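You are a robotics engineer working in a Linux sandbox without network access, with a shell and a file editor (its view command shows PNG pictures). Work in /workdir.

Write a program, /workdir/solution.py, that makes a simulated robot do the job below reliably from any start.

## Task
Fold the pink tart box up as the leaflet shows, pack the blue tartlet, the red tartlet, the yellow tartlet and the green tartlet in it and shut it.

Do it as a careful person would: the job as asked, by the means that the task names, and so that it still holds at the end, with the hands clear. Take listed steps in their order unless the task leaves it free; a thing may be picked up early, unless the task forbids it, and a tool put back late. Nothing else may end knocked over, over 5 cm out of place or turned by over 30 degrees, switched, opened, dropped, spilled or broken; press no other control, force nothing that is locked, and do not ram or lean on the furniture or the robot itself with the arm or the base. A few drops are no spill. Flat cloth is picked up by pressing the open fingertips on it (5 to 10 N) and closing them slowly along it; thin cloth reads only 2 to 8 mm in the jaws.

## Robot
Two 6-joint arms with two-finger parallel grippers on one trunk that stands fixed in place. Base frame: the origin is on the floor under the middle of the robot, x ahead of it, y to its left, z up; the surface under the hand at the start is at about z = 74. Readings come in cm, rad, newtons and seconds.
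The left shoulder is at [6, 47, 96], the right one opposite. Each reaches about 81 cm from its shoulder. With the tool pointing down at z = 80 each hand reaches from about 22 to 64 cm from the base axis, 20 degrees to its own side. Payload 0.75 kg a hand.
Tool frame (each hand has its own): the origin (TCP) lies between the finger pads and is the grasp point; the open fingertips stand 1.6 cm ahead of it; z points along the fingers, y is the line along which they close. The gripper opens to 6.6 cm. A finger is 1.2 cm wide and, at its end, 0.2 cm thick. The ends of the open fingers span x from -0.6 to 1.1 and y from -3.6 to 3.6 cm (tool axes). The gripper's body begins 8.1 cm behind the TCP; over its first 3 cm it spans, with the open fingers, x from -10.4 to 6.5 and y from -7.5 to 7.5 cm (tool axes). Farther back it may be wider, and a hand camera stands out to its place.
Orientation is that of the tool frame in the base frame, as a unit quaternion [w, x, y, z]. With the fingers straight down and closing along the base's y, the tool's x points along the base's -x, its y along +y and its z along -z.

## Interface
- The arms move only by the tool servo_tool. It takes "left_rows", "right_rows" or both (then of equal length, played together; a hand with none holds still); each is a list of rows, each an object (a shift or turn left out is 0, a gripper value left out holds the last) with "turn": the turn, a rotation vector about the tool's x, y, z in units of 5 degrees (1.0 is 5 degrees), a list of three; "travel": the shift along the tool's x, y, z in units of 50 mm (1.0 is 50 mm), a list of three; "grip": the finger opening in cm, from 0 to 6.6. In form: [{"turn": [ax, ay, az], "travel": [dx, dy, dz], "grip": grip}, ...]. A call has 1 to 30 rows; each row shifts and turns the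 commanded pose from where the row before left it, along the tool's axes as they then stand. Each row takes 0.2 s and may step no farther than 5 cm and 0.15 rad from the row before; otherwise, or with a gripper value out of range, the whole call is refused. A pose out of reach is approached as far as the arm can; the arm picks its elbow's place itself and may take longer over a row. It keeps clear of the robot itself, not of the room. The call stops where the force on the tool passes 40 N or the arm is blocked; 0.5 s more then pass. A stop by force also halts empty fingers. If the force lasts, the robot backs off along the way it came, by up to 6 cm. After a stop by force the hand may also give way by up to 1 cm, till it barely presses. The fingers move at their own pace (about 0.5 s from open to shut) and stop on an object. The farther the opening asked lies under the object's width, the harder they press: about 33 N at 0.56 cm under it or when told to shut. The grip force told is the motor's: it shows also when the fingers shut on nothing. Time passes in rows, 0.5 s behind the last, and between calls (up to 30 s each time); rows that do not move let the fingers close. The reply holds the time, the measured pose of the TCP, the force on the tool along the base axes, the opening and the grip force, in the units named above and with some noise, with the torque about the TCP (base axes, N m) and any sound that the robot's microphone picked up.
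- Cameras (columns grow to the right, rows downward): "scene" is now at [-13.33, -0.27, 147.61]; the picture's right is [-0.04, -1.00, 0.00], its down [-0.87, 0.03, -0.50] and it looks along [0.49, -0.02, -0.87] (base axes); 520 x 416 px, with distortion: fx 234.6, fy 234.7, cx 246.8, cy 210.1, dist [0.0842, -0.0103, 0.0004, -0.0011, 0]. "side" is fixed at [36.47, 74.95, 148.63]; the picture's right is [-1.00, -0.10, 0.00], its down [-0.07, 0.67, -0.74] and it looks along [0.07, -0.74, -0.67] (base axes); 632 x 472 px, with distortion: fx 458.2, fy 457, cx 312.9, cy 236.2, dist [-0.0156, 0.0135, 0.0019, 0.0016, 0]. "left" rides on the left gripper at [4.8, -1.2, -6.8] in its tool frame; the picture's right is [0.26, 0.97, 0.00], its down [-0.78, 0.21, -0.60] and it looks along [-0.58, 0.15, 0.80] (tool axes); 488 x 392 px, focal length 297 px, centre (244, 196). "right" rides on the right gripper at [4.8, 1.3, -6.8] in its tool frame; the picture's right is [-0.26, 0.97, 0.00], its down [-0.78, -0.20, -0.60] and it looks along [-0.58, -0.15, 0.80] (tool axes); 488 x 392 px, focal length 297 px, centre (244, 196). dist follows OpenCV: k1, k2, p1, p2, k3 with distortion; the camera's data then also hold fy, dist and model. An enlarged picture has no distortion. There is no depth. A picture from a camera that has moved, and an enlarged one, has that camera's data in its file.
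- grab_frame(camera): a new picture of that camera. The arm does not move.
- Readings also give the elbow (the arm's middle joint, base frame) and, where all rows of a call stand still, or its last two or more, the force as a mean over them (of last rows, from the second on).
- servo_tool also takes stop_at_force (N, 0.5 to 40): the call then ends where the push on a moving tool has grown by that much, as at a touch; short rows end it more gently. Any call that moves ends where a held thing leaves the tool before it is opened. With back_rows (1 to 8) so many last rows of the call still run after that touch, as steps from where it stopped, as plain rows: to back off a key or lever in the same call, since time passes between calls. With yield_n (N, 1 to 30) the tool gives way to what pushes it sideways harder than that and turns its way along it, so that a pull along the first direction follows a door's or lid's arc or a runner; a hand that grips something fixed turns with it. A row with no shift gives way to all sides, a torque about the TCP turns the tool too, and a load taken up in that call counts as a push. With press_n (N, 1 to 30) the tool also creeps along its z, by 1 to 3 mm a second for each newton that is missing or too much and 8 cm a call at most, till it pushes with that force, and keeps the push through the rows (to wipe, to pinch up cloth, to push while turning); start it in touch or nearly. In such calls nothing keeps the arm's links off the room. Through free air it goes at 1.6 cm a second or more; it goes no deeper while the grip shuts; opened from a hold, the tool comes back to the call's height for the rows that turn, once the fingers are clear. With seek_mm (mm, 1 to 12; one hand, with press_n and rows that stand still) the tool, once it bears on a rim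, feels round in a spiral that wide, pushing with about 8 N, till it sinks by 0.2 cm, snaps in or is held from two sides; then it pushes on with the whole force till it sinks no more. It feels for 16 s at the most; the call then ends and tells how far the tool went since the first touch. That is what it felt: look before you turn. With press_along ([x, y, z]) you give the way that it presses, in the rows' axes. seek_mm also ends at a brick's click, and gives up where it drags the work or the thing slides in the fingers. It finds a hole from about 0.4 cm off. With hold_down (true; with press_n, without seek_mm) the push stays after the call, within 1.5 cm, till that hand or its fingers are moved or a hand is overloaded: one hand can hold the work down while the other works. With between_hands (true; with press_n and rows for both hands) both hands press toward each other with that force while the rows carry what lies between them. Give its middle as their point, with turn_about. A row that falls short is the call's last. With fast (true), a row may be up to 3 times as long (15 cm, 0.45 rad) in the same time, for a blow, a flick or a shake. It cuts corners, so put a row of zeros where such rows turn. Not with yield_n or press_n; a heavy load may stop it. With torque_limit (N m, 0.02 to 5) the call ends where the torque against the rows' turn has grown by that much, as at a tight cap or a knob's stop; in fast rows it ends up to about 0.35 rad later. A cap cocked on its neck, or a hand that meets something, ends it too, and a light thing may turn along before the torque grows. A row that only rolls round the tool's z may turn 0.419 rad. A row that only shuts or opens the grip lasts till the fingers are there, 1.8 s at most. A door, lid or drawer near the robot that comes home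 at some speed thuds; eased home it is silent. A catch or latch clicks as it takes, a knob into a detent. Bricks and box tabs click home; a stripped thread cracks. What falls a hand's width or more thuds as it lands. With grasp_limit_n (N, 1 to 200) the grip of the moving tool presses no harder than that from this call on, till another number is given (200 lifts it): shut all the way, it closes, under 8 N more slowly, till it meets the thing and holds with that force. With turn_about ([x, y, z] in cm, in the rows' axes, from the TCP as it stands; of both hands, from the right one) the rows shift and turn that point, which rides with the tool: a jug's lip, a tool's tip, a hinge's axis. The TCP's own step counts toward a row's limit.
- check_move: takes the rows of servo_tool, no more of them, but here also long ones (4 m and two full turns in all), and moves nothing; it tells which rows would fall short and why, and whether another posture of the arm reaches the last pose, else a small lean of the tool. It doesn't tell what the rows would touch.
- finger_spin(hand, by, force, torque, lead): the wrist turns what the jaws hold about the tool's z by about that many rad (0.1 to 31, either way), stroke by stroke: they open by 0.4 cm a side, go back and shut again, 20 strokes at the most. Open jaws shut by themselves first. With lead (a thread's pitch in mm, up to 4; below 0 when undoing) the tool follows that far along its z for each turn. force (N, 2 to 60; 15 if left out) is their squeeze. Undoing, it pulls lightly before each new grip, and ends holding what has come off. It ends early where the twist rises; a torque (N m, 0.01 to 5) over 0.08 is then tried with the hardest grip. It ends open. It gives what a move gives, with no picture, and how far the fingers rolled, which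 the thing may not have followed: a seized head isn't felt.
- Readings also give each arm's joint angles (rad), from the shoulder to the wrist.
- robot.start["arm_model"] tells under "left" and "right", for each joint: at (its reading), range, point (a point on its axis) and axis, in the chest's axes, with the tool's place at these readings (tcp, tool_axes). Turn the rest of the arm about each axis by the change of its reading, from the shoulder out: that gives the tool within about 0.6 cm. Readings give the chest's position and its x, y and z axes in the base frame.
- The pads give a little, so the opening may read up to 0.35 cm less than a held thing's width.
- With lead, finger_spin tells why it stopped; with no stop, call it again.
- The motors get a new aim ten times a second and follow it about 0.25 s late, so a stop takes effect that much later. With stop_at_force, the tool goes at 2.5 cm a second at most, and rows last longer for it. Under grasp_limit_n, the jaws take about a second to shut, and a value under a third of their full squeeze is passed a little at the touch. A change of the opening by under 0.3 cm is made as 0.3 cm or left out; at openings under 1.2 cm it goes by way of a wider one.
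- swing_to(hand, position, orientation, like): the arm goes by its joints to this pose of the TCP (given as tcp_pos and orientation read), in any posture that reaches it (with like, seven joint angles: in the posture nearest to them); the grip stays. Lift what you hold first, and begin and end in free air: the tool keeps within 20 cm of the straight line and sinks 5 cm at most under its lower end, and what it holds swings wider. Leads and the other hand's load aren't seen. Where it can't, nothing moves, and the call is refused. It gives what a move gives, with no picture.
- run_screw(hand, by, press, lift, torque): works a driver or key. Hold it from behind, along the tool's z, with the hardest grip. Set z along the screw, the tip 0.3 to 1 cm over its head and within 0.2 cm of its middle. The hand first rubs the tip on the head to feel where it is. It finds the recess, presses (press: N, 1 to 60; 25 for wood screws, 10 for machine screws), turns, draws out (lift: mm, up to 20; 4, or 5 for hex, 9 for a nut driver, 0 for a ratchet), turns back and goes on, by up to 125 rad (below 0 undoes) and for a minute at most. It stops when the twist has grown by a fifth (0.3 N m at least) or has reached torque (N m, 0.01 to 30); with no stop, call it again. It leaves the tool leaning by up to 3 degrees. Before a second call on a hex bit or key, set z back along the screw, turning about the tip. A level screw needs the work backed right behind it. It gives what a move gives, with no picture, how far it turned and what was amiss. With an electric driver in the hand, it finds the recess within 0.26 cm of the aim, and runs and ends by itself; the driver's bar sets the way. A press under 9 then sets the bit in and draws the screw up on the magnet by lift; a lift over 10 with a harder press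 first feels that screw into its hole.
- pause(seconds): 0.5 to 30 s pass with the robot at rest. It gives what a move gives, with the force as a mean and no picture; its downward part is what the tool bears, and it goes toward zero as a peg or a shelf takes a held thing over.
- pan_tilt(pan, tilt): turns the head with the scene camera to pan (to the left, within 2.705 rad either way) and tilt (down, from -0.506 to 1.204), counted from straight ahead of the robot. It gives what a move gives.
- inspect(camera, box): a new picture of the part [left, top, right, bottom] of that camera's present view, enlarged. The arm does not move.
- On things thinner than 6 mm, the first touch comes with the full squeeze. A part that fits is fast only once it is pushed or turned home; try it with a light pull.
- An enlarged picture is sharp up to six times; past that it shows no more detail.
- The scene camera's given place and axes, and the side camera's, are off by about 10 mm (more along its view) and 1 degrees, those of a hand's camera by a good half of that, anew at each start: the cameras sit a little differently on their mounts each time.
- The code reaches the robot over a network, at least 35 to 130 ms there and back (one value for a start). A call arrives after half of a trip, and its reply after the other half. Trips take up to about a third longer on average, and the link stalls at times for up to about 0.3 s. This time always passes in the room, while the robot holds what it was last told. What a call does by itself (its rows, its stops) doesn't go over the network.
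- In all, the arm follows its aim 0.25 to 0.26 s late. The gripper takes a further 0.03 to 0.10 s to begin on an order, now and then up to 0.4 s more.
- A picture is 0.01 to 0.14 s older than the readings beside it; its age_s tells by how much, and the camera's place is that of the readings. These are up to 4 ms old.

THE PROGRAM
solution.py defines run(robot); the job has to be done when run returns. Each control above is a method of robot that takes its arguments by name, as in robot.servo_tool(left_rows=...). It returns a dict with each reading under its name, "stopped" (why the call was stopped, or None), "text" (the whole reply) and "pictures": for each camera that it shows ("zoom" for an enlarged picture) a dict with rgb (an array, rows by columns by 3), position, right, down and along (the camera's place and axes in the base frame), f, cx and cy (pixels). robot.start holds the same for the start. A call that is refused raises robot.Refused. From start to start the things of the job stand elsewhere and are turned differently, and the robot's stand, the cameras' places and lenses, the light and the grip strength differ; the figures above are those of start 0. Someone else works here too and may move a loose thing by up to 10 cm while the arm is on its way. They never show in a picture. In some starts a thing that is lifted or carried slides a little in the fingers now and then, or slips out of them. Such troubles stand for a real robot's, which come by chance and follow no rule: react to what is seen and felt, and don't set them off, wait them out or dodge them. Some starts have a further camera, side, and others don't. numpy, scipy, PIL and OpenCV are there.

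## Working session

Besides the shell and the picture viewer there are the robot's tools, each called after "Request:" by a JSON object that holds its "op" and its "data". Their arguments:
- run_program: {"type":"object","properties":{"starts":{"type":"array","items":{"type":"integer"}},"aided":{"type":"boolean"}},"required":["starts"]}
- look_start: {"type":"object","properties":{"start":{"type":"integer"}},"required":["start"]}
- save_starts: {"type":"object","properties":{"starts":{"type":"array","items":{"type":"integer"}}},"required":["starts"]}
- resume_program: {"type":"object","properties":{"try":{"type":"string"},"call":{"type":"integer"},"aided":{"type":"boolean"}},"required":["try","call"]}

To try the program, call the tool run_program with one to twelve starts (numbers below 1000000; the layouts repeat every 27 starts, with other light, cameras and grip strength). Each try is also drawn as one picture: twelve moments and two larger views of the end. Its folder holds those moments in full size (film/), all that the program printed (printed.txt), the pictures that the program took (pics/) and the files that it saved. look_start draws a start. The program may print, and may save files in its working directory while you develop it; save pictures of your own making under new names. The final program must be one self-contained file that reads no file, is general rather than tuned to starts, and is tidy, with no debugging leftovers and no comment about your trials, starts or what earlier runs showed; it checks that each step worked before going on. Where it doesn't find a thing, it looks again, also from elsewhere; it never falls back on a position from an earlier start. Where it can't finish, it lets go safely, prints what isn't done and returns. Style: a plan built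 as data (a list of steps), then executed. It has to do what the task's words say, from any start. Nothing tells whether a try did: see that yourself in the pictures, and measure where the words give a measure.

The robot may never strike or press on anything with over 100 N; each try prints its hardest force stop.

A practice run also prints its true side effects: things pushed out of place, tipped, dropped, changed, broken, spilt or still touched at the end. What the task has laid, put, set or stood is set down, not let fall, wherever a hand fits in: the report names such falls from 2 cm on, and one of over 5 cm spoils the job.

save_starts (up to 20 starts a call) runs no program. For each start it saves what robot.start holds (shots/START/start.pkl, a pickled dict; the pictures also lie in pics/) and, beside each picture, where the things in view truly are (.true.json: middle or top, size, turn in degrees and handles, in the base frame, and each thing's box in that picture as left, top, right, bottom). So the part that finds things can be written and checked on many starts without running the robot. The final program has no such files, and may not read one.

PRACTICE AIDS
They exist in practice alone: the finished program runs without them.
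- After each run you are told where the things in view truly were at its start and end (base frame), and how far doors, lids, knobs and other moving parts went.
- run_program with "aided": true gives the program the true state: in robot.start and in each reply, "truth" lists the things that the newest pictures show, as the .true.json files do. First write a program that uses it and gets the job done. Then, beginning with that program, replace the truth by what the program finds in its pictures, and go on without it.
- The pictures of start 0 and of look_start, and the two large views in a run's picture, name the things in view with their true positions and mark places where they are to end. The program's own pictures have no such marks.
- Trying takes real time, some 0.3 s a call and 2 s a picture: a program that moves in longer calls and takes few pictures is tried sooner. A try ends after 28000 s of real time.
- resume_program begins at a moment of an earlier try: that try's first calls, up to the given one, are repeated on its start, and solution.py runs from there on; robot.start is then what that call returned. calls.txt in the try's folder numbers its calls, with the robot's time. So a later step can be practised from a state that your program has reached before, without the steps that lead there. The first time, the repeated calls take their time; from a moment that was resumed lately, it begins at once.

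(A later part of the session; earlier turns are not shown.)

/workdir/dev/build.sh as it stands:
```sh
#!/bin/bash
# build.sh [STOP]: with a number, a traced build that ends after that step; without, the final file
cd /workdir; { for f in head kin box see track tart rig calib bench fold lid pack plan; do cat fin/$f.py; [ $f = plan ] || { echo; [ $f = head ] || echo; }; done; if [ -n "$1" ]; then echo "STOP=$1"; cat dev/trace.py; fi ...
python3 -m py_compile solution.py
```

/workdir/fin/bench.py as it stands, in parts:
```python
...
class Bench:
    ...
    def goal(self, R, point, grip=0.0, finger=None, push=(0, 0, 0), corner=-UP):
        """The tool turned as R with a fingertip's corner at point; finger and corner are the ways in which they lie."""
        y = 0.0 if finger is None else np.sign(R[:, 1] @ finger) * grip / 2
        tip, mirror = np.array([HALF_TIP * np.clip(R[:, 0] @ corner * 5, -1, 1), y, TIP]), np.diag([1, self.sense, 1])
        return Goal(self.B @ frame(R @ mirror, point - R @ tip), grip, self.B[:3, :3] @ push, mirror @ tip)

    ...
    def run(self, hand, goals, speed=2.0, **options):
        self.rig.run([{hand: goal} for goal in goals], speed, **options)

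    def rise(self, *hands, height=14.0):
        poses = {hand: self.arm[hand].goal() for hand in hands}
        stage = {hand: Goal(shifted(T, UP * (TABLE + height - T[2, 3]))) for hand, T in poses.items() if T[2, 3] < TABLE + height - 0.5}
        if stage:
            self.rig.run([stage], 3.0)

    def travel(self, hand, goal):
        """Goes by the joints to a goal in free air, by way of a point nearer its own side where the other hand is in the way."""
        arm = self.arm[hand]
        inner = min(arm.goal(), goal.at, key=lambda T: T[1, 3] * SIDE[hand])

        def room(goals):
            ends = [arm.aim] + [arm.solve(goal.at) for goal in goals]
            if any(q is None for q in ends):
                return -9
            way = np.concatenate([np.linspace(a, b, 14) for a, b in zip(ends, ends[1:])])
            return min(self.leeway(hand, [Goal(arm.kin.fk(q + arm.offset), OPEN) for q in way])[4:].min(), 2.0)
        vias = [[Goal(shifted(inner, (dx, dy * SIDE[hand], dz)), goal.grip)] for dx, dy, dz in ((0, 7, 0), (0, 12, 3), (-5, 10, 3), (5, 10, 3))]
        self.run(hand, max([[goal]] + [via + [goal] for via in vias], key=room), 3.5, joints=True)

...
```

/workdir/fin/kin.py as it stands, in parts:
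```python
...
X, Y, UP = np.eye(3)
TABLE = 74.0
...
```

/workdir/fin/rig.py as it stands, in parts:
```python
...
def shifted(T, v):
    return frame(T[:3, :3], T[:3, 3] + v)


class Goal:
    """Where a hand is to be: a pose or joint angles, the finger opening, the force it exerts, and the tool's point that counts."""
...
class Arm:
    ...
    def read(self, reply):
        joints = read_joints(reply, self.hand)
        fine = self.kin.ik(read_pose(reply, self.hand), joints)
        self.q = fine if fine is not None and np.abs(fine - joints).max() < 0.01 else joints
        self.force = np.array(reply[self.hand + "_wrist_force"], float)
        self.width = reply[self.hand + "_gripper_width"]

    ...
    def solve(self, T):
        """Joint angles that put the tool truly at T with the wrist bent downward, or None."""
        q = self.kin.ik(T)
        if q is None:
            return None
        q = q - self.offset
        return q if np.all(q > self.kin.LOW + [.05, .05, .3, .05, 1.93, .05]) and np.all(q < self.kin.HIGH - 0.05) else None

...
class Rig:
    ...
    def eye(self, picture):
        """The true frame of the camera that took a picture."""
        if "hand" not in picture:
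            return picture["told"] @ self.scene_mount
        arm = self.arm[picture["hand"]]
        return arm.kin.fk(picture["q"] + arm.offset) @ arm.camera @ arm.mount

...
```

```bash
cd /workdir/fin; cat pack.py tart.py see.py track.py
```

```text
SLOTS = [(-3.1, -2.0), (3.1, -2.0), (-3.1, 4.3), (3.1, 4.3)]
FINGERS = np.array([(a * (0.55 + wide * t), b * (0.01 + y + thick * t), TIP - 5.4 * t) for t in np.linspace(0, 1.2, 16)
                    for a in (-1, 0, 1) for b in (-1, 1) for wide, y, thick in ((1.75, 0, 0.52), (1.2, 0.1, 1.5), (0.6, 0.2, 2.5))])
WALLS = cKDTree(np.concatenate([np.linspace(a, b, 60) * (s, 1) for s in (-1, 1) for a, b in (
    ((8.16, -8.16), (8.16, 7.82)), ((0, -7.5), (8.16, -7.5)), ((0, -8.16), (8.16, -8.16)), ((2.3, 7.82), (8.16, 7.82)),
    ((7.5, 14.5), (7.5, 28.5)), ((0, 29.16), (7.2, 29.16)))]))
Carry = namedtuple("Carry", "score hand lean pick place target")


def other_views(bench):
    """Pictures of the table from the hands' cameras, one after the other."""
    for x, y in ((38, 30), (36, 12), (44, 40)):
        for hand, arm in bench.arm.items():
            point = np.array([x, y * SIDE[hand], TABLE + 26])
            goal = Goal(frame(outreach(arm, point, 30), point), OPEN)
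            if bench.leeway(hand, [goal]).min() > 0:
                bench.travel(hand, goal)
                picture = bench.rig.hand_picture(hand)
                bench.park(hand)
                yield picture


def find_tartlets(bench):
    """Finds all tartlets anew, with the hands' cameras too where the head's does not show one."""
    def take(picture, colours):
        for colour in colours:
            score, foot = spot_tartlet(picture, colour)
            if score > 0.3:
                bench.tartlets[colour] = foot
        return [colour for colour in GLAZE if colour not in bench.tartlets]
    bench.park(*SIDE)
    bench.tartlets = {}
    overview = bench.rig.scene_picture(TABLE_VIEW)
    take(overview, GLAZE)
    missing, views = take(bench.look(), [colour for colour in GLAZE if colour not in bench.tartlets or in_box(bench, colour)]), other_views(bench)
    while missing:
        picture = next(views, None)
        if picture is None:
            raise Failed(f"the {missing[0]} tartlet is not to be seen")
        missing = take(picture, missing)
    return overview


def in_box(bench, colour):
    x, y, _ = apply(inv(bench.B), bench.tartlets[colour])
    return bench.locked and abs(x) < 6 and abs(y) < 6


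def off_blank(box, point):
    return -cv2.pointPolygonTest(OUTLINE.astype("f4"), apply(inv(box.frame), point)[:2].tolist(), True)


def off_work(bench, point):
    """How far a tartlet at a point keeps off the way that the blank is dragged and the room that the hands need round it."""
    if bench.locked:
        return off_blank(bench.box, point) - 5
    return min([off_blank(box, point) - 3.8 for box in bench.way_to(FAR)] + [off_blank(bench.wanted(spot), point) - 5.8 for spot in (FAR, NEAR, NEAR_WING)])


def finger_room(bench, goal, tartlets):
    """How far the fingers keep off the open box's walls and off some tartlets."""
    points = apply(goal.at, FINGERS + np.sign(FINGERS * Y) * goal.grip / 2)
    local = apply(inv(bench.B), points)
    body = np.interp(points[:, 2] - TABLE, [2.0, 3.2, 3.3], [2.7, 1.0, -9])
    return min([WALLS.query(local[local[:, 2] < 6.1, :2])[0].min() + 0.2 if bench.locked else 9.0]
               + [(np.linalg.norm(points[:, :2] - p[:2], axis=1) - body).min() for p in tartlets])


def grasp(arm, foot, turn, lean, grip):
    """The fingertips on either side of a tartlet's wall; turn counts from the way that the arm reaches out."""
    R = outreach(arm, foot, lean, swerve=turn)
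    return Goal(frame(R, foot + UP * (0.6 + abs(lean) / 120) - R[:, 2] * (TIP - 0.15)), grip)


def best_grasp(bench, hand, foot, lean, grip, others):
    """The score and turn of the grasp that has the most room."""
    options = []
    for turn in range(-160, 161, 10):
        goal = grasp(bench.arm[hand], foot, turn, lean, grip)
        room = min(bench.leeway(hand, [goal, raised(goal, 8)]).min(), 1.0)
        options.append((min(room, finger_room(bench, goal, others) / 0.7 if room > 0 else 0) - abs(turn) / 1500, turn))
    return max(options)


def carrying(bench, foot, plan, t):
    """The hand with a tartlet a share t of its way, no higher than it has to be."""
    walled = bench.locked and min(off_blank(bench.box, foot + (plan.target - foot) * u) for u in (max(t - 0.1, 0), min(t + 0.1, 1))) < 6
    point = foot + (plan.target - foot) * t + UP * (7 if walled else 3.6)
    return grasp(bench.arm[plan.hand], point, plan.pick + (plan.place - plan.pick) * t, plan.lean, 0.0)


def plan_carry(bench, colour, targets):
    """The best way to take a tartlet to one of some targets, given for each hand as (point, bonus); None if there is none."""
    foot, others = bench.tartlets[colour], [p for other, p in bench.tartlets.items() if other != colour]
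    options = []
    for hand, lean in product(SIDE, (0, 10, -10, 20, -20, 30, -30, 40)):
        a, pick = best_grasp(bench, hand, foot, lean, OPEN, others)
        for point, bonus in targets[hand] if a > 0 else []:
            b, place = best_grasp(bench, hand, point, lean, 5.8, others)
            plan = Carry(min(a, b) + bonus - abs(lean) / 500, hand, lean, pick, place, point)
            if b > 0 and bench.leeway(hand, [carrying(bench, foot, plan, t) for t in np.linspace(0, 1, 11)]).min() > 0:
                options.append(plan)
    return max(options, key=lambda plan: plan.score, default=None)


def free_slots(bench, colour):
    """Places in the box that are left for a tartlet, eased away from the others; each hand prefers the two farther from it."""
    others = [apply(inv(bench.B), p)[:2] for other, p in bench.tartlets.items() if other != colour]
    targets = {hand: [] for hand in SIDE}
    for slot in np.array(SLOTS):
        if all(np.linalg.norm(slot - p) > 4 for p in others):
            for p in others * 3:
                slot = np.clip(slot + unit(slot - p) * max(6.1 - np.linalg.norm(slot - p), 0), (-4.2, -2.5), (4.2, 4.6))
            for hand, sign in ((bench.back, -1), (bench.front, 1)):
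                targets[hand].append((apply(bench.B, [*slot, CARD]), 0.25 * (sign * (slot[1] - 1) > 0)))
    return targets


def free_spots(bench, colour, overview):
    """Bare places on the table for a tartlet, near where it stands and out of the work's way."""
    foot, others = bench.tartlets[colour], [p for other, p in bench.tartlets.items() if other != colour]
    spots = [p for p in bare_spots(overview) if off_work(bench, p) > 1.5 and bench.off_leaflet([p])[0] > 8 and all(np.linalg.norm(p - o) > 8.5 for o in others)]
    targets = {}
    for hand, arm in bench.arm.items():
        costs = [np.linalg.norm(p - foot) / 100 + max(np.linalg.norm((p - arm.kin.shoulder)[:2]) - 46, 0) / 10 for p in spots]
        targets[hand] = [(spots[i], -costs[i]) for i in np.argsort(costs)[:12:4]]
    return targets


def sight_tartlet(bench, hand, colour, near, within):
    """Where the hand's camera shows a tartlet's foot, which has to be near a point."""
    picture = bench.rig.hand_picture(hand)
    score, rough = spot_tartlet(picture, colour)
    foot, share = fit_tartlet(picture, colour, rough + UP * (near[2] - TABLE))
    foot = np.r_[(foot if share > 0.6 else rough)[:2], near[2]]
    if score < 0.25 or np.linalg.norm(foot - near) > within:
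        raise Failed(f"the {colour} tartlet is no longer where it was")
    return foot


def take_tartlet(bench, colour, plan):
    """Takes a tartlet lightly by its wall; gives the place where it stood."""
    hand, arm = plan.hand, bench.arm[plan.hand]
    foot = bench.tartlets[colour] + UP * CARD * in_box(bench, colour)
    take = grasp(arm, foot, plan.pick, plan.lean, OPEN)
    sight = Goal(shifted(take.at, -(take.at @ arm.camera)[:3, 2] * 6), OPEN)
    bench.hover(hand, raised(sight, max(take.at[2, 3] + 4.5 - sight.at[2, 3], 0)), 0.0, 12.0, settle=False)
    foot = sight_tartlet(bench, hand, colour, foot, 2.5)
    take = grasp(arm, foot, plan.pick, plan.lean, OPEN)
    bench.run(hand, [raised(take, 3.3)])
    bench.rig.settle(hand)
    sight_tartlet(bench, hand, colour, foot, 0.8)
    bench.run(hand, [take], 0.8)
    bench.rig.settle(hand)
    bench.run(hand, [Goal(grip=0.0)], rows=8, grasp_limit_n=5)
    if not 4.7 < arm.width < 5.7:
        raise Failed(f"the {colour} tartlet is not between the fingers")
    return foot


def set_down(bench, plan):
    hand = plan.hand
    put = grasp(bench.arm[hand], plan.target + UP * 0.1, plan.place, plan.lean, 0.0)
    bench.run(hand, [raised(put, 3)], 1.2)
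    bench.rig.settle(hand)
    bench.run(hand, [put], 0.5)
    bench.run(hand, [Goal(grip=5.85)] * 3)
    bench.run(hand, [Goal(shifted(put.at, UP * 8))], 1.5, grasp_limit_n=200)
    bench.park(hand)


def carry_tartlet(bench, colour, plan):
    """Carries a tartlet to the plan's target and sets it down; back where it stood if something goes wrong on the way."""
    hand, arm, box = plan.hand, bench.arm[plan.hand], bench.B
    foot = take_tartlet(bench, colour, plan)
    try:
        for shares, speed in (([0], 1.0), ((0.1, 0.2, 0.3, 0.4, 0.5), 1.6), ((0.6, 0.7, 0.8, 0.9, 1), 1.6)):
            bench.run(hand, [carrying(bench, foot, plan, t) for t in shares], speed, joints=shares[0] > 0)
            if arm.width < 4.5:
                raise Failed(f"the {colour} tartlet has slipped from the fingers")
        if plan.target[2] > TABLE:
            bench.look()
            plan = plan._replace(target=apply(bench.B @ inv(box), plan.target))
            bench.run(hand, [carrying(bench, foot, plan, 1)], 1.2)
    except Failed:
        if arm.width > 4.5:
            bench.rise(hand, height=9.5)
            bench.run(hand, [grasp(arm, foot + UP * 7, plan.pick, plan.lean, 0.0)], 1.6, joints=True)
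            set_down(bench, plan._replace(target=foot, place=plan.pick))
        raise
    set_down(bench, plan)


def set_aside(bench, colour, overview):
    plan = plan_carry(bench, colour, free_spots(bench, colour, overview))
    if plan is None:
        raise Failed(f"there is no way to move the {colour} tartlet")
    carry_tartlet(bench, colour, plan)


def in_the_way(bench):
    return [colour for colour, foot in bench.tartlets.items() if off_work(bench, foot) < 0]


def clear_table(bench):
    """Sets aside the tartlets that stand where the box is to be folded."""
    for _ in GLAZE:
        overview = find_tartlets(bench)
        if not in_the_way(bench):
            return
        set_aside(bench, in_the_way(bench)[0], overview)


def pack(bench, colour):
    """Packs a tartlet, by way of a nearer place on the table where one grasp does not serve for both ends."""
    overview = find_tartlets(bench)
    if in_box(bench, colour) and is_packed(bench, colour):
        return
    plan = plan_carry(bench, colour, free_slots(bench, colour))
    if plan is None or plan.score < 0.4:
        set_aside(bench, colour, overview)
        find_tartlets(bench)
        plan = plan_carry(bench, colour, free_slots(bench, colour))
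    if plan is None:
        raise Failed(f"there is no way to pack the {colour} tartlet")
    carry_tartlet(bench, colour, plan)


def is_packed(bench, colour):
    """Whether a tartlet is seen in the box, clear of where the flap comes down."""
    find_tartlets(bench)
    return in_box(bench, colour) and apply(inv(bench.B), bench.tartlets[colour])[1] > -3.3
GLAZE = {"blue": (-0.34, 0.58), "red": (0.9, 0.16), "yellow": (0.2, -0.98), "green": (-0.4, -0.65)}
AROUND = np.c_[np.cos(np.arange(36) * np.pi / 18), np.sin(np.arange(36) * np.pi / 18)]
TARTLET = np.concatenate([np.c_[AROUND * r, np.full(36, z)] for r, z in ((2.45, 0.1), (2.65, 0.8), (2.7, 1.7), (1.9, 2.35), (1.0, 2.8))])


def glazed(picture, colour):
    tint, glaze = tints(picture), np.array(GLAZE[colour])
    along, across = tint @ unit(glaze), tint @ unit([glaze[1], -glaze[0]])
    return (along > (0.72 if colour in ("red", "yellow") else 0.5) * np.linalg.norm(glaze)) & (np.abs(across) < 0.33 * along)


def spot_tartlet(picture, colour):
    """How much the best patch of a picture looks like a tartlet of a colour, and where that stands."""
    corner, step = np.array([15.0, -75.0]), 0.25
    glaze = top_view(picture, glazed(picture, colour), corner, (65, 150), TABLE + 2.3, step)
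    r = np.hypot(*np.mgrid[-20:21, -20:21]) * step
    disc, ring = r < 2.2, (r > 3.2) & (r < 5)
    score = cv2.filter2D(glaze, -1, disc / disc.sum() - 2 * ring / ring.sum())
    return score.max(), np.r_[corner + np.array(np.unravel_index(score.argmax(), score.shape)) * step, TABLE]


def fit_tartlet(picture, colour, point, height_doubt=0.4):
    """The middle of a tartlet's foot from its outline in a near picture, and the share of the outline that agrees."""
    view = inv(picture["frame"])
    mask = cv2.morphologyEx((glazed(picture, colour) | (tints(picture)[..., 1] < -0.17)).astype("u1"), cv2.MORPH_OPEN, np.ones((3, 3)))
    v, u = np.nonzero(mask)
    x, share = np.array(point, float), 0.0
    for slack in (0.9, 0.5, 0.3):
        uv, depth = project(picture, view, TARTLET + x)
        scale = picture["f"] / depth.mean()
        reach = np.c_[u, v] @ AROUND.T
        reach = reach[(reach < (uv @ AROUND.T).max(0) + slack * scale).all(1)]
        if len(reach) < 200:
            return x, 0.0

        def errors(p):
            return ((project(picture, view, TARTLET + p)[0] @ AROUND.T).max(0) - reach.max(0) + 1) / scale / 0.15
        x = least_squares(lambda p: np.r_[errors(p), 2 * (p[2] - point[2]) / height_doubt], x, loss="cauchy").x
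        share = (np.abs(errors(x)) < 1).mean()
    return x, share


def find_leaflet(picture):
    """The frame of the leaflet's foot: a long edge with brighter paper beyond it. None if there is no such edge."""
    corner, step = np.array([40.0, -70.0]), 0.5
    light = top_view(picture, lightness(picture), corner, (50, 140), TABLE, step)
    rise = np.zeros_like(light)
    rise[2:-2] = np.clip(np.log((light[4:] + 0.05) / (light[:-4] + 0.05)), -0.15, 0.15) * (np.minimum(light[4:], light[:-4]) > 0.55)
    t, options = np.arange(-48, 48.1, 0.5), []
    for yaw in np.radians(np.arange(-30, 31, 2)):
        line = np.zeros((101, 101), "f4")
        line[np.round(50 - t * np.sin(yaw)).astype(int), np.round(50 + t * np.cos(yaw)).astype(int)] = np.where(np.abs(t) < 40, 1, -0.7)
        score = cv2.filter2D(rise, -1, line / 80, borderType=cv2.BORDER_CONSTANT)
        options.append((score.max(), *(corner + np.array(np.unravel_index(score.argmax(), score.shape)) * step), yaw))
    score, x, y, yaw = max(options)
    return frame(rz(yaw), [x, y, TABLE]) if score > 0.075 else None


def bare_spots(picture):
    """Points of the table within easy reach that have nothing dark or coloured near them."""
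    corner, step = np.array([25.0, -55.0]), 0.5
    light = top_view(picture, lightness(picture), corner, (45, 110), TABLE, step)
    tint = top_view(picture, tints(picture), corner, (45, 110), TABLE, step)
    bare = cv2.medianBlur(((light > 0.55) & (np.abs(tint) < 0.13).all(-1)).astype("u1"), 5)
    room = cv2.distanceTransform(bare, cv2.DIST_L2, 3) * step
    return [np.array([x, y, TABLE]) for x in range(35, 60, 2) for y in range(-47, 48, 2)
            if room[int((x - corner[0]) / step), int((y - corner[1]) / step)] > 3.5]
PINK = np.array([0.26, 0.1])


def camera_frame(picture):
    u, _, v = np.linalg.svd(np.c_[picture["right"], picture["down"], picture["along"]])
    return frame(u @ v, picture["position"])


def project(picture, T, points):
    """Pixels and depths of points, T taking them into the camera's frame."""
    P = apply(T, points)
    z = np.maximum(P[..., 2], 1e-3)
    return np.stack([P[..., 0] / z * picture["f"] + picture["cx"], P[..., 1] / z * picture["f"] + picture["cy"]], -1), P[..., 2]


def tints(picture):
    """The logarithms of red and of blue over green, counted from those of the table; zero on what is nearly black."""
    if "tint" not in picture:
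        f = cv2.GaussianBlur(picture["rgb"].astype("f4"), (0, 0), 1.0) + 8
        tint = np.log(f[..., ::2] / f[..., 1:2])
        plain = (np.abs(tint - (0.13, -0.21)) < 0.16).all(-1) & (f[..., 1] > 80)
        enough = plain.mean() > 0.02
        picture["table"] = np.median(f[plain, 1]) - 8 if enough else 130
        picture["tint"] = ((tint - (np.median(tint[plain], 0) if enough else (0.13, -0.21))) * (f.max(-1, keepdims=True) > 55)).astype("f4")
    return picture["tint"]


def lightness(picture):
    """The brightness of each pixel as a share of the table's."""
    tints(picture)
    return picture["rgb"][..., 1].astype("f4") / np.float32(picture["table"])


def top_view(picture, image, corner, size, z, step):
    """An image resampled on a level plane; rows run along x and columns along y."""
    x, y = np.mgrid[:size[0]:step, :size[1]:step]
    uv, depth = project(picture, inv(picture["frame"]), np.stack([x + corner[0], y + corner[1], x * 0 + z], -1))
    uv[depth < 1] = -9
    return cv2.remap(image.astype("f4"), np.clip(uv, -9, 9999).astype("f4"), None, cv2.INTER_LINEAR)
def card_map(picture):
    """How much each pixel looks like the card's pink face, from 0 to 1; not a number on the robot and on tartlets."""
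    if "card" not in picture:
        tint = tints(picture)
        pink = tint @ PINK / (PINK @ PINK)
        light = cv2.medianBlur(lightness(picture), 5)
        other = (light < 0.6) & (pink < 0.5) | (pink > 2.4) | (np.abs(tint @ [PINK[1], -PINK[0]]) / (PINK @ PINK) > 0.55)
        other = cv2.dilate(cv2.erode(other.astype("u1"), np.ones((5, 5))), np.ones((9, 9)))
        picture["card"] = np.where(other, np.nan, np.clip(pink, 0, 1)).astype("f4")
    return picture["card"]


def match_edges(picture, box, radius):
    """Edge points in view as (panel's number, point), where they are seen, their normals, and whether they were found."""
    view, eye = inv(picture["frame"]), picture["frame"][:3, 3]
    owner, local, world, tangent = [], [], [], []
    for i, (name, T) in enumerate(box.frames().items()):
        panel = PANELS[name]
        rim = panel.rim + UP * CARD * (apply(inv(T), eye)[2] > MID)
        owner += [i] * len(rim)
        local += list(rim)
        world += list(apply(T, rim))
        tangent += list(np.cross(UP, panel.rim_out) @ T[:3, :3].T)
    owner, local, world = np.array(owner), np.array(local), np.array(world)
    uv = project(picture, view, world)[0]
    normal = (project(picture, view, world + 0.01 * np.array(tangent))[0] - uv)[:, ::-1] * (1, -1)
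    normal /= np.linalg.norm(normal, axis=1)[:, None] + 1e-12

    def across(half, keep):
        return uv[keep, None] + np.arange(-half, half + 0.1, 0.5)[:, None] * normal[keep, None]
    pixels = across(6, slice(None))
    rays = np.dstack([(pixels - (picture["cx"], picture["cy"])) / picture["f"], np.ones(pixels.shape[:2])]) @ picture["frame"][:3, :3].T
    hit, face = (v.reshape(pixels.shape[:2]) for v in box.cast(eye, rays.reshape(-1, 3)))
    model = gaussian_filter1d(face.astype("f4"), 2.6, axis=1)[:, 4:-4]
    keep = (hit[:, 9:-9] == owner[:, None]).any(1) & (np.ptp(model[:, 4:-4], axis=1) > 0.3)
    pixels, model = across(4 + radius, keep), model[keep]
    seen = sliding_window_view(map_coordinates(card_map(picture), [pixels[..., 1], pixels[..., 0]], order=1, cval=np.nan), 17, axis=1)
    shifts = np.arange(-radius, radius + 0.1, 0.5)
    cost = (seen - model[:, None]).var(2) / model.var(1)[:, None] + 2 * (seen - model[:, None]).mean(2) ** 2
    clear = ~np.isnan(cost[:, 2 * radius])
    cost = np.nan_to_num(cost, nan=9.0)
    weight = np.exp(-(cost - cost.min(1)[:, None]) / 0.05)
    best = (cost + 0.15 * (shifts / radius) ** 2).argmin(1)
    weight *= np.abs(np.arange(len(shifts)) - best[:, None]) < 3
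    shift = (weight * shifts).sum(1) / (weight.sum(1) + 1e-30)
    found = (cost[np.arange(len(best)), best] < 0.5) & (np.abs(shift) < radius - 0.3)
    return tuple(v[found | clear] for v in (owner[keep], local[keep], uv[keep] + shift[:, None] * normal[keep], normal[keep], found))


def edge_errors(picture, box, match):
    owner, local, seen, normal, _ = match
    T = np.array(list(box.frames().values()))[owner]
    world = np.einsum("nij,nj->ni", T[:, :3, :3], local) + T[:, :3, 3]
    return ((project(picture, inv(picture["frame"]), world)[0] - seen) * normal).sum(1)


def fit_box(picture, box, doubts, loose=1.0, radii=(12, 6, 3)):
    """Fits the place and the hinges in doubts. Gives the box, and for each panel how much of its edges agrees and how much not."""
    spread = np.r_[loose, loose, loose / 12, list(doubts.values())]

    def changed(x):
        x = x * spread
        return Box(*(box.place + x[:3]), {**box.angle, **{name: box.angle[name] + a for name, a in zip(doubts, x[3:])}})
    x = np.zeros(len(spread))
    for radius in radii:
        match = match_edges(picture, changed(x), radius)
        found = [v[match[4]] for v in match]
        for _ in range(3):
            errors = edge_errors(picture, changed(x), found)
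            J = np.array([edge_errors(picture, changed(x + 1e-4 * e), found) - errors for e in np.eye(len(x))]) / 1e-4
            weight = 1 / ((radius / 3) ** 2 + 2 * errors ** 2)
            x -= np.linalg.solve(J * weight @ J.T + np.eye(len(x)), J * weight @ errors + x)
    good = match[4] & (np.abs(edge_errors(picture, changed(x), match)) < 1.2)
    share = 1 / np.clip(1 - cdist(match[2], match[2]) / 5, 0, 1).sum(1)
    return changed(x), np.array([np.bincount(match[0], share * which, len(PANELS)) for which in (good, ~good)])


def merit(votes):
    return votes[0].sum() - 0.7 * votes[1].sum()


def scan_hinges(picture, box, names):
    """The box with the angles of some hinges that fit best, wherever they stand. A side's ears may be bent back."""
    grid = range(-40, 131, 10) if len(names) == 1 else range(0, 121, 15)
    ears = tuple(name for name in HINGES if name.endswith("ear") and PANELS[name].parent in names)
    starts = [box] + [box.bent({**dict(zip(names, angles)), **dict.fromkeys(ears, back)})
                      for angles in product(grid, repeat=len(names)) for back in ((-5, -22, -40) if ears else [0])]
    fits = [fit_box(picture, start, dict.fromkeys(names + ears, 6), 0.02, (8, 3)) for start in starts if start is box or start.lowest() > TABLE - 0.7]
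    return max(fits, key=lambda fit: merit(fit[1]) - sum(abs(fit[0].angle[name] - box.angle[name]) for name in names) / 60)[0]


def search_box(picture, box, yaws):
    """The box laid where its silhouette covers the pink best, seen from above."""
    corner, step, eye = np.array([0.0, -90.0]), 0.5, picture["frame"][:3, 3]
    evidence = np.nan_to_num(top_view(picture, np.nan_to_num(np.sign(card_map(picture) - 0.55)), corner, (100, 180), TABLE, step))
    options = []
    for yaw in yaws:
        turned, shape = Box(*box.place[:2], yaw, box.angle), np.zeros((161, 161), "f4")
        for name, T in turned.frames().items():
            rays = apply(T, PANELS[name].corners) - eye
            flat = (eye + rays * (TABLE - eye[2]) / rays[:, 2:])[:, :2] - box.place[:2]
            cv2.fillConvexPoly(shape, np.round(flat[:, ::-1] / step + 80).astype("i4"), 1.0)
        score = cv2.filter2D(evidence, -1, 2 * shape - cv2.dilate(shape, np.ones((9, 9))), borderType=cv2.BORDER_CONSTANT)
        options.append((score.max(), *(corner + np.array(np.unravel_index(score.argmax(), score.shape)) * step), yaw))
    return Box(*max(options)[1:], box.angle)
```

```bash
cd /workdir; cat dev/trace.py dev/t.sh dev/logs.sh dev/look.py
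```

```text
import pickle,os,sys,glob,time,traceback
np.set_printoptions(precision=2,suppress=True,linewidth=250)
LOCAL='LOCAL' in os.environ
def log(*a):
    for n in('log.txt','trace.txt'):
        with open(n,'a') as f: print(*a,file=f)
def trace(*a):
    with open('trace.txt','a') as f: print(*a,file=f)
def short(n): return {'lid':'lid','flap':'flap','front wall':'frw'}.get(n) or ''.join(w[0] for w in n.split())
KNOWN=('stops so far','time_s','left_','right_','chest','head pan','left joints allow','right joints allow')
class Spy:
    def __init__(s,robot): s._r=robot; s.start=robot.start; s.Refused=robot.Refused; s.n=0; s.th={}; s.t=0; s.fresh={}
    def __getattr__(s,name):
        def f(**kw):
            s.n+=1
            try: r=getattr(s._r,name)(**kw)
            except s.Refused as e: log('   #%d REFUSED'%s.n,str(e)[:200]); raise
            odd=[l for l in r.get('text','').split('\n') if l and not l.startswith(KNOWN)]
            if odd and name not in('inspect','grab_frame'): log('   #%d'%s.n,name,str(odd)[:260])
            s.fresh={t['name'].replace('pink tart box ','').replace('pink tart ',''):t for t in r.get('truth',[])}; s.th.update(s.fresh); s.t=r.get('time_s',s.t)
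            return r
        return f
def true_angles(b,th):
    far,near=('right','left') if b.box is None or b.sense>0 else('left','right')
    return {k.replace(far,'far').replace(near,'near').replace('lid wing','wing').replace('lid flap','flap'):t['now'] for k,t in th.items() if 'now' in t}
def true_place(th): t=th['box']; return np.r_[t['centre'][:2],np.radians(t['yaw'])]
def changes(b):
    s=b.rig.robot; now={short(k):round(v) for k,v in true_angles(b,s.fresh).items()}; x=s.fresh.get('box')
    if x: now['box']='%.1f,%.1f,%.0f'%(*x['centre'][:2],x['yaw'])+(' t%d'%x['tilt'] if x['tilt'] else '')
    for k,t in s.fresh.items():
        if k.endswith('tartlet') and 'centre' in t: now[k[:3]]='%.1f,%.1f,%.1f'%tuple(t['centre'])+(' t%d'%t['tilt'] if t.get('tilt',0)>3 else '')
    old=s.__dict__.setdefault('old',{}); out=' '.join('%s=%s'%kv for kv in now.items() if kv[1]!=old.get(kv[0],0)); old.update(now); return out
def callers(): return '<'.join('%s:%d'%(f.name,f.lineno) for f in traceback.extract_stack()[::-1] if f.name not in('run','play','w_play','w_wait','callers','note','w_look','wait','w_init'))[:34]
BENCH=[]
def note(hands):
    b=BENCH[0]; s=''
    for h in hands if b.box else ():
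        a=b.arm[h]; I=inv(b.B); p=apply(I@a.pose(),[0,0,TIP]); e=p-apply(I@a.goal(),[0,0,TIP])
        s+=' %s %.1f,%.1f,%.1f e%.1f,%.1f,%.1f g%.2f P%.0f F%.0f'%(h[0].upper(),*p,*e,a.width,np.linalg.norm(a.push),np.linalg.norm(a.force))
    trace('#%d'%b.rig.robot.n,callers(),s,'|',changes(b),'| '+b.rig.robot._r.contacts() if LOCAL else '')
_play,_wait,_look,_choose,_adjust,_plan,_sight,_find=Rig.play,Rig.wait,Bench.look,Bench.choose,Calibration.adjust,plan_carry,sight_tartlet,find_tartlets
def w_play(rig,paths,*a,**o):
    try: _play(rig,paths,*a,**o)
    finally: note(paths)
def w_wait(rig,s): _wait(rig,s); note(())
def w_look(b,*unsure):
    s=b.rig.robot
    if LOCAL: s.pause(seconds=.1); b.box=Box(*true_place(s.th),{k:v*(abs(v)>2) for k,v in true_angles(b,s.th).items()}); return
    t=time.process_time(); p=_look(b,*unsure); v=fit_box(p,b.box,{},.02,(3,))[1].sum(1); tr=true_angles(b,s.fresh); d=''
    if 'box' in s.fresh: e=b.box.place-true_place(s.fresh); d='err %.2f,%.2f,%.1f'%(*e[:2],np.degrees(wrap(e[2])))
    wrong=' '.join('%s=%.0f(%.0f)'%(short(k),b.box.angle[k],a) for k,a in tr.items() if abs(a-b.box.angle[k])>4)
    trace('#%d look %.1f,%.1f,%.1f v%d/%d %s %s %s %.1fs'%(s.n,*b.box.place[:2],np.degrees(b.box.place[2]),*v,d,' '.join('%s=%.0f'%(short(k),b.box.angle[k]) for g in unsure for k in g),wrong and 'WRONG '+wrong,time.process_time()-t))
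    return p
def w_choose(b,hand,path,options,*a):
    try: how=_choose(b,hand,path,options,*a)
    except Failed: log('   no room',[b.leeway(hand,path(o)).round(1) for o in options[:3]]); raise
    l=b.leeway(hand,path(how)); (log if l.min()<.2 else trace)('   choose',how,l.round(1)); return how
def w_adjust(c):
    box=_adjust(c); e=c.errors(c.x)[:-len(c.x)]*2; trace('   adjust',len(c.views),'rms %.2f'%np.sqrt((e**2).mean()),np.degrees(c.rig.arm['left'].offset),np.degrees(c.rig.arm['right'].offset),c.x[24:30]); return box
def w_plan(b,colour,targets):
    t=time.process_time(); p=_plan(b,colour,targets); log('   plan',colour,b.tartlets[colour][:2],p and '%.2f %s %d %d %d %s'%(*p[:5],p.target[:2]),'%.0fs'%(time.process_time()-t)); return p
def true_tartlet(b,c): return np.r_[b.rig.robot.th[c+' tartlet']['centre'][:2],TABLE]
def w_sight(b,hand,colour,near,within):
    if LOCAL: return np.r_[true_tartlet(b,colour)[:2],near[2]]
    f=_sight(b,hand,colour,near,within); trace('   sight',f,'moved',(f-near)[:2]); return f
def w_find(b):
    if LOCAL: b.park(*SIDE); b.look(); b.tartlets={c:true_tartlet(b,c) for c in GLAZE}; return
    p=_find(b); trace('   tartlets',{c[0]:(v[:2]-(true_tartlet(b,c)[:2] if c+' tartlet' in b.rig.robot.th else 0)) for c,v in b.tartlets.items()}); return p
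Rig.play,Rig.wait,Bench.look,Bench.choose,Calibration.adjust,plan_carry,sight_tartlet,find_tartlets=w_play,w_wait,w_look,w_choose,w_adjust,w_plan,w_sight,w_find
_init=Failed.__init__
def w_init(e,*a): _init(e,*a); log('   FAILED',*a,'@',callers())
Failed.__init__=w_init
if LOCAL:
    def bare_spots(p): return [np.array([x,y,TABLE]) for x in range(35,60,2) for y in range(-47,48,2)]
    def local_start(b):
        p=dict(b.rig.scene); p['frame']=camera_frame(p); tints(p); b.leaflet=find_leaflet(p); b.park(*SIDE); b.look()
    PLAN[0]=Step('start',local_start); PLAN[1]=PLAN[4]=Step('skip',lambda b:None)
class Pk(pickle.Pickler):
    def persistent_id(s,o):
        if isinstance(o,Spy): return 'robot'
        if isinstance(o,type) and o.__name__ in globals() and globals()[o.__name__] is o and o.__module__ not in('builtins','functools','itertools') and not o.__module__.startswith(('numpy','scipy')): return o.__name__
def unpickle(spy,path): return type('U',(pickle.Unpickler,),dict(persistent_load=lambda s,i:spy if i=='robot' else globals()[i]))(open(path,'rb')).load()
def key(r): return np.r_[r['time_s']/100,r['left_joint angles'],r['right_joint angles'],r['left_wrist_force'],r['right_wrist_force']]
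FIRST,LAST=int(os.environ.get('FROM',0)),int(os.environ.get('TO',STOP))
def run(robot):
    spy=Spy(robot); first=0
    if LOCAL and FIRST: first,spy.n,spy.start,b,x=unpickle(spy,'s%02d.pkl'%FIRST); robot.load(x)
    elif robot.start['time_s']>.5:
        k=key(robot.start); d,path=min((np.abs(np.load(p)-k)[:15].max(),p) for p in glob.glob(open('/workdir/dev/resume').read().strip() or '/workdir/runs/*/s[0-9]*.npy'))
        first,spy.n,spy.start,b,_=unpickle(spy,path.replace('.npy','.pkl')); log('resumed',path,d)
        if d>.01:
            BENCH[:]=[b]; b.holding=None
            for h,a in b.arm.items(): b.rig.regain(h); a.restart(); a.grip=a.width
            b.park(*SIDE); PLAN[first].check(b)
    else: b=Bench(spy)
    b.__dict__.update({k:v for k,v in Bench(spy).__dict__.items() if k not in b.__dict__}); BENCH[:]=[b]
    for i,step in list(enumerate(PLAN))[first:LAST+1]:
        r=spy.pause(seconds=.5); np.save('s%02d.npy'%i,key(r)); Pk(open('s%02d.pkl'%i,'wb')).dump((i,spy.n,spy.start,b,robot.dump() if LOCAL else None)); n=spy.n; tries=[]
        def action(b,step=step):
            if tries: log('   again',' '.join('%s=%.0f'%(short(k),v) for k,v in b.box.angle.items() if v) if b.box else '')
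            tries.append(1); step.action(b)
        try: trouble=carry_out(b,step._replace(action=action))
        except Exception: log(traceback.format_exc()[-700:]); return
        names=[k for k in HINGES if k in step.name or 'lock' in step.name and 'wall' in k or 'shut' in step.name and k in('lid','flap','far wing','near wing')]; tr=true_angles(b,spy.th)
        log('%d #%d t%.0f %s'%(i,n,spy.t,step.name[-18:]),'x%d'%len(tries) if len(tries)>1 else '',*['%s=%.0f(%.0f)'%(short(k),b.box.angle[k],tr.get(k,-99)) for k in names],'%.1f,%.1f,%.0f'%(*b.box.place[:2],np.degrees(b.box.place[2])) if b.box else '',trouble or '')
        if LOCAL: robot.shot(step.name,half=30,at=(0,5,3))
        if trouble: b.let_go(); return
t () 
{ 
    awk -v a=$2 -v b=$3 '{if(match($0,/^ *#[0-9]+/)){n=substr($1,2)+0} if(n>=a&&n<=b)print}' runs/$1/trace.txt | sed -E 's/<[a-z_<>:0-9]* +/ /' | cut -c1-${4:-170}
}
#!/bin/bash
# logs.sh NNN : the logs of one run
for d in runs/$1_*; do echo "== $d"; cat $d/log.txt | cut -c1-${2:-260}; done
"""helpers for offline picture work"""
import json,glob,pickle,sys,os,numpy as np,cv2
np.set_printoptions(precision=2,suppress=True,linewidth=200)
def load(*names):
    g={}
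    for n in names: exec(open(f'/workdir/dev/{n}.py').read(),g)
    return g
def pic(path):
    p=json.load(open(path.replace('.png','.json'))); p['rgb']=cv2.imread(path)[...,::-1].copy(); return p
def start(n):
    st=pickle.load(open(f'/workdir/shots/{n}/start.pkl','rb')); th={}
    for p in glob.glob(f'/workdir/shots/{n}/pics/*.true.json'):
        for t in json.load(open(p))['things']: th[t['name']]=t
    return st,th
STARTS=sorted(int(s.split('/')[-1]) for s in glob.glob('/workdir/shots/*'))
def sheet(ims,cols,out='/workdir/pics/t.png'):
    ims=list(ims); ims+=[ims[0]*0]*(-len(ims)%cols); cv2.imwrite(out,np.vstack([np.hstack(ims[i:i+cols]) for i in range(0,len(ims),cols)])[...,::-1])
def fin(*names):
    g={}
    for n in names: exec(compile(open(f'/workdir/fin/{n}.py').read(),n,'exec'),g)
    return g
def overlay(g,p,box,k=1.5):
    m=g['match_edges'](p,box,3); e=g['edge_errors'](p,box,m); im=cv2.resize(p['rgb'],None,fx=k,fy=k,interpolation=cv2.INTER_CUBIC)
    for uv,n,f,x in zip(m[2],m[3],m[4],e): cv2.circle(im,tuple(np.round((uv+n*x+.5)*k*8-4).astype(int).tolist()),9,(0,255,0) if f and abs(x)<1.2 else (0,80,255),-1,cv2.LINE_AA,3)
    return im
def undist(g,p):
    p=dict(p)
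    if 'dist' in p:
        K=np.array([[p['f'],0,p['cx']],[0,p.get('fy',p['f']),p['cy']],[0,0,1]]); N=K.copy(); N[1,1]=p['f']; p['rgb']=cv2.undistort(p['rgb'],K,np.array(p.pop('dist')),None,N)
    p['frame']=g['camera_frame'](p); return p
ALL=('head','kin','box','see','track','tart','rig','calib','bench','fold','lid','pack','plan')
def snapshot(g,path):
    return type('U',(pickle.Unpickler,),dict(persistent_load=lambda s,i:None if i=='robot' else g[i]))(open(path,'rb')).load()[3]
def zoom(g,b,run,n):
    calls=[int(l.split()[0]) for l in open(f'/workdir/runs/{run}/calls.txt') if 'inspect' in l]; files=sorted(glob.glob(f'/workdir/runs/{run}/pics/*_zoom.png'),key=lambda f:int(f.split('/')[-1].split('_')[0]))
    i=calls.index(n)-len(calls); p=pic(files[i])
    if p['f']<520: p=pic(files[i-1])
    pass; p['told']=g['camera_frame'](p); p['frame']=b.rig.eye(p); return p
def truth_at(g,run,n):
    """true angles (from the trace) and the estimated place at a look"""
    import re
    short={{'lid':'lid','flap':'flap','front wall':'frw'}.get(k) or ''.join(w[0] for w in k.split()):k for k in g['HINGES']}; ang=dict.fromkeys(g['HINGES'],0.); place=None
    for l in open(f'/workdir/runs/{run}/trace.txt'):
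        m=re.match(r'#(\d+) ',l)
        if not m: continue
        if int(m[1])>n: break
        if ' look ' in l:
            place=np.array(l.split()[2].split(','),float)*(1,1,np.pi/180)
            for k,v in re.findall(r'(\w+)=-?\d+\((-?\d+)\)',l): ang[short[k]]=float(v)
        elif '|' in l:
            for k,v in re.findall(r'(\w+)=(-?\d+)(?= |$)',l.split('|')[1]):
                if k in short: ang[short[k]]=float(v)
    return place,ang
```

```bash
cd /workdir; python3 - <<'E'
p='fin/bench.py'; s=open(p).read()
old=s[s.index("    def rise(self"):s.index("    def travel(self")]
new='''    def rise(self, *hands, height=14.0):
        """Goes straight up as far as a tool can keep its turn, and the rest of the way by the shoulder."""
        straight, swung = {}, {}
        for hand in hands:
            arm, T = self.arm[hand], self.arm[hand].goal()
            q = arm.aim
            while T[2, 3] < TABLE + height - 0.25:
                higher = arm.solve(shifted(T, UP * 0.5))
                if higher is None or np.abs(higher - q).max() > 0.15:
                    swing = (TABLE + height - T[2, 3]) / np.linalg.norm((T[:3, 3] - arm.kin.shoulder)[:2])
                    swung[hand] = Goal(q - np.eye(6)[1] * swing)
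                    break
                q, T = higher, shifted(T, UP * 0.5)
                straight[hand] = Goal(T)
        if straight or swung:
            self.rig.run([stage for stage in (straight, swung) if stage], 3.0)

'''
s=s.replace(old,new); open(p,'w').write(s)
E
dev/build.sh 12; cat runs/052_start9/log.txt | cut -c1-200 | tail -30
```

```text
0 #1 t6 find the blank  45.3,-8.0,4 
1 #7 t44 calibrate the arms  44.8,-8.1,4 
2 #30 t45 ets out of the way  44.8,-8.1,4 
3 #35 t80 y the blank square  39.6,-3.8,2 
4 #54 t117  at the work place  39.6,-3.8,2 
5 #77 t222 ld up the far side  fs=94(94) 38.8,-4.2,-3 
6 #129 t286 d up the near side  ns=90(90) 40.8,-3.3,-3 
7 #155 t328  the far front ear  ffe=92(90) 38.4,-4.3,-3 
8 #175 t367 the near front ear  nfe=94(92) 41.2,-3.7,-2 
9 #194 t435 n the far back ear  fbe=94(94) 39.5,-4.2,-3 
10 #225 t472  the near back ear  nbe=91(91) 39.8,-4.5,-3 
11 #243 t563  up the front wall  frw=46(46) 39.6,-4.3,-3 
   #287 servo_tool ['stopped in row 9 (right hand): the held thing left the tool; the commanded pose is now the measured one']
   FAILED a move was stopped: stopped in row 9 (right hand): the held thing left the tool; the commanded pose is now the measured one @ roll_over:1170<lock_front:1177<act
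   again frw=45 wt=43 iw=39 fs=92 ns=90 ffe=89 fbe=93 nfe=90 nbe=92
   #322 servo_tool ['stopped in row 4 (right hand): the force on the tool passed its limit at 40 N (the readings are from after the stop); the commanded pose is now the measured one']
   FAILED a move was stopped: stopped in row 4 (right hand): the force on the tool passed its limit at 40 N (the readings are from after the stop); the commanded pose is now the measured one @ roll_ov
   again frw=47 wt=35 iw=46 fs=92 ns=90 ffe=88 fbe=93 nfe=93 nbe=92
   #342 servo_tool ['stopped in row 4 (right hand): the force on the tool passed its limit at 40 N (the readings are from after the stop); the commanded pose is now the measured one']
   FAILED a move was stopped: stopped in row 4 (right hand): the force on the tool passed its limit at 40 N (the readings are from after the stop); the commanded pose is now the measured one @ roll_ov
   again frw=46 wt=29 iw=52 fs=92 ns=90 ffe=88 fbe=93 nfe=94 nbe=92
   #361 servo_tool ['stopped in row 5 (right hand): the force on the tool passed its limit at 40 N (the readings are from after the stop); the commanded pose is now the measured one']
   FAILED a move was stopped: stopped in row 5 (right hand): the force on the tool passed its limit at 40 N (the readings are from after the stop); the commanded pose is now the measured one @ roll_ov
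12 #278 t759  and lock its tabs x4 frw=46(48) wt=29(6) iw=52(73) bw=0(0) 39.5,-4.1,3 a move was stopped: stopped in row 5 (right hand): the force on the tool passed its limit at 40 N (the readings are
```

Request:
{"op": "resume_program", "data": {"try": "052_start9", "call": 290, "aided": true}}

```text
start 9: the program ran to its end; ended at 692 s after 50 calls; force stops 0; side effects: none; picture: runs/054_start9/film.png
truly, at the start (base frame, cm): pink tart box middle [44.7, -7.7, 74.1], turned 4.0 degrees; blue tartlet middle [33.7, 43.1, 75.4], turned 113.0 degrees; pink tart box inside top [44.7, -7.5, 74.3], turned 4.0 degrees; red tartlet middle [47.9, 47.8, 75.4], turned -178.0 degrees; yellow tartlet middle [51.0, -36.3, 75.4], turned 58.0 degrees; green tartlet middle [31.5, -30.9, 75.4], turned -36.0 degrees; pink tart box left lid wing middle [33.2, 13.3, 74.1], turned to 0.0 degrees (shut 90.0, open 0.0); pink tart box lid flap middle [42.3, 23.7, 74.1], turned to 0.0 degrees (shut 90.0, open 0.0); pink tart box lid middle [43.1, 13.7, 74.1], turned to 0.0 degrees (shut 90.0, open 0.0); pink tart box right lid wing middle [52.9, 14.8, 74.1], turned to 0.0 degrees (shut 90.0, open 0.0); pink tart box back wall middle [43.9, 3.3, 74.1], turned to -0.0 degrees (shut 90.0, open 0.0); pink tart box left back ear middle [32.9, 2.2, 74.1], turned to 0.0 degrees (shut 90.0, open 0.0); pink tart box left side middle [33.8, -8.6, 74.1], turned to -0.0 degrees (shut 90.0, open 0.0); pink tart box left front ear middle [34.6, -19.3, 74.1], turned to -0.0 degrees (shut 90.0, open 0.0); pink tart box right back ear middle [54.9, 3.9, 74.1], turned to 0.0 degrees (shut 90.0, open 0.0); pink tart box front wall middle [45.6, -18.7, 74.1], turned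 to -0.0 degrees (shut 90.0, open 0.0)
truly, at the end (base frame, cm): pink tart box middle [40.4, -4.0, 74.2], turned -2.0 degrees; blue tartlet middle [33.7, 43.1, 75.4], turned 113.0 degrees; pink tart box inside top [40.4, -3.9, 74.3], turned -2.0 degrees; red tartlet middle [47.9, 47.8, 75.4], turned -178.0 degrees; yellow tartlet middle [51.0, -36.3, 75.4], turned 58.0 degrees; green tartlet middle [31.5, -30.9, 75.4], turned -36.0 degrees; pink tart box lid flap middle [41.7, 27.5, 74.2], turned to 0.1 degrees (shut 90.0, open 0.0); pink tart box left lid wing middle [31.4, 18.2, 74.2], turned to 0.1 degrees (shut 90.0, open 0.0); pink tart box wall top middle [40.1, -11.9, 79.9], turned to 85.6 degrees (shut 90.0, open 0.0); pink tart box lid middle [41.3, 17.5, 74.1], turned to 0.1 degrees (shut 90.0, open 0.0); pink tart box left front ear middle [34.9, -11.7, 76.9], turned to 89.6 degrees (shut 90.0, open 0.0); pink tart box front wall middle [40.1, -12.2, 77.0], turned to 89.5 degrees (shut 90.0, open 0.0); pink tart box inner wall middle [40.1, -11.5, 77.1], turned to 93.7 degrees (shut 90.0, open 0.0); pink tart box right front ear middle [45.2, -12.1, 77.0], turned to 89.6 degrees (shut 90.0, open 0.0); pink tart box right lid wing middle [51.2, 17.4, 74.2], turned to 0.1 degrees (shut 90.0, open 0.0); pink tart box left side middle [32.3, -3.7, 77.0], turned to 91.0 degrees (shut 90.0, open 0.0)
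truly, parts that move: pink tart box left lid wing turns from 90 (shut) to 0 (open) degrees: 0 at the start, 0 to 0.2 on the way, 0.1 at the end; pink tart box lid flap turns from 90 (shut) to 0 (open) degrees: 0 at the start, 0 to 0.2 on the way, 0.1 at the end; pink tart box lid turns from 90 (shut) to 0 (open) degrees: 0 at the start, -0.4 to 0.1 on the way, 0.1 at the end; pink tart box right lid wing turns from 90 (shut) to 0 (open) degrees: 0 at the start, 0 to 0.2 on the way, 0.1 at the end; pink tart box back wall turns from 90 (shut) to 0 (open) degrees: -0 at the start, -0.2 to 0.3 on the way, -0.1 at the end; pink tart box left back ear turns from 90 (shut) to 0 (open) degrees: 0 at the start, -50 to 153.7 on the way, 90.7 at the end; pink tart box left side turns from 90 (shut) to 0 (open) degrees: -0 at the start, -0 to 152.4 on the way, 91 at the end; pink tart box left front ear turns from 90 (shut) to 0 (open) degrees: -0 at the start, -50.1 to 155.4 on the way, 89.6 at the end
```

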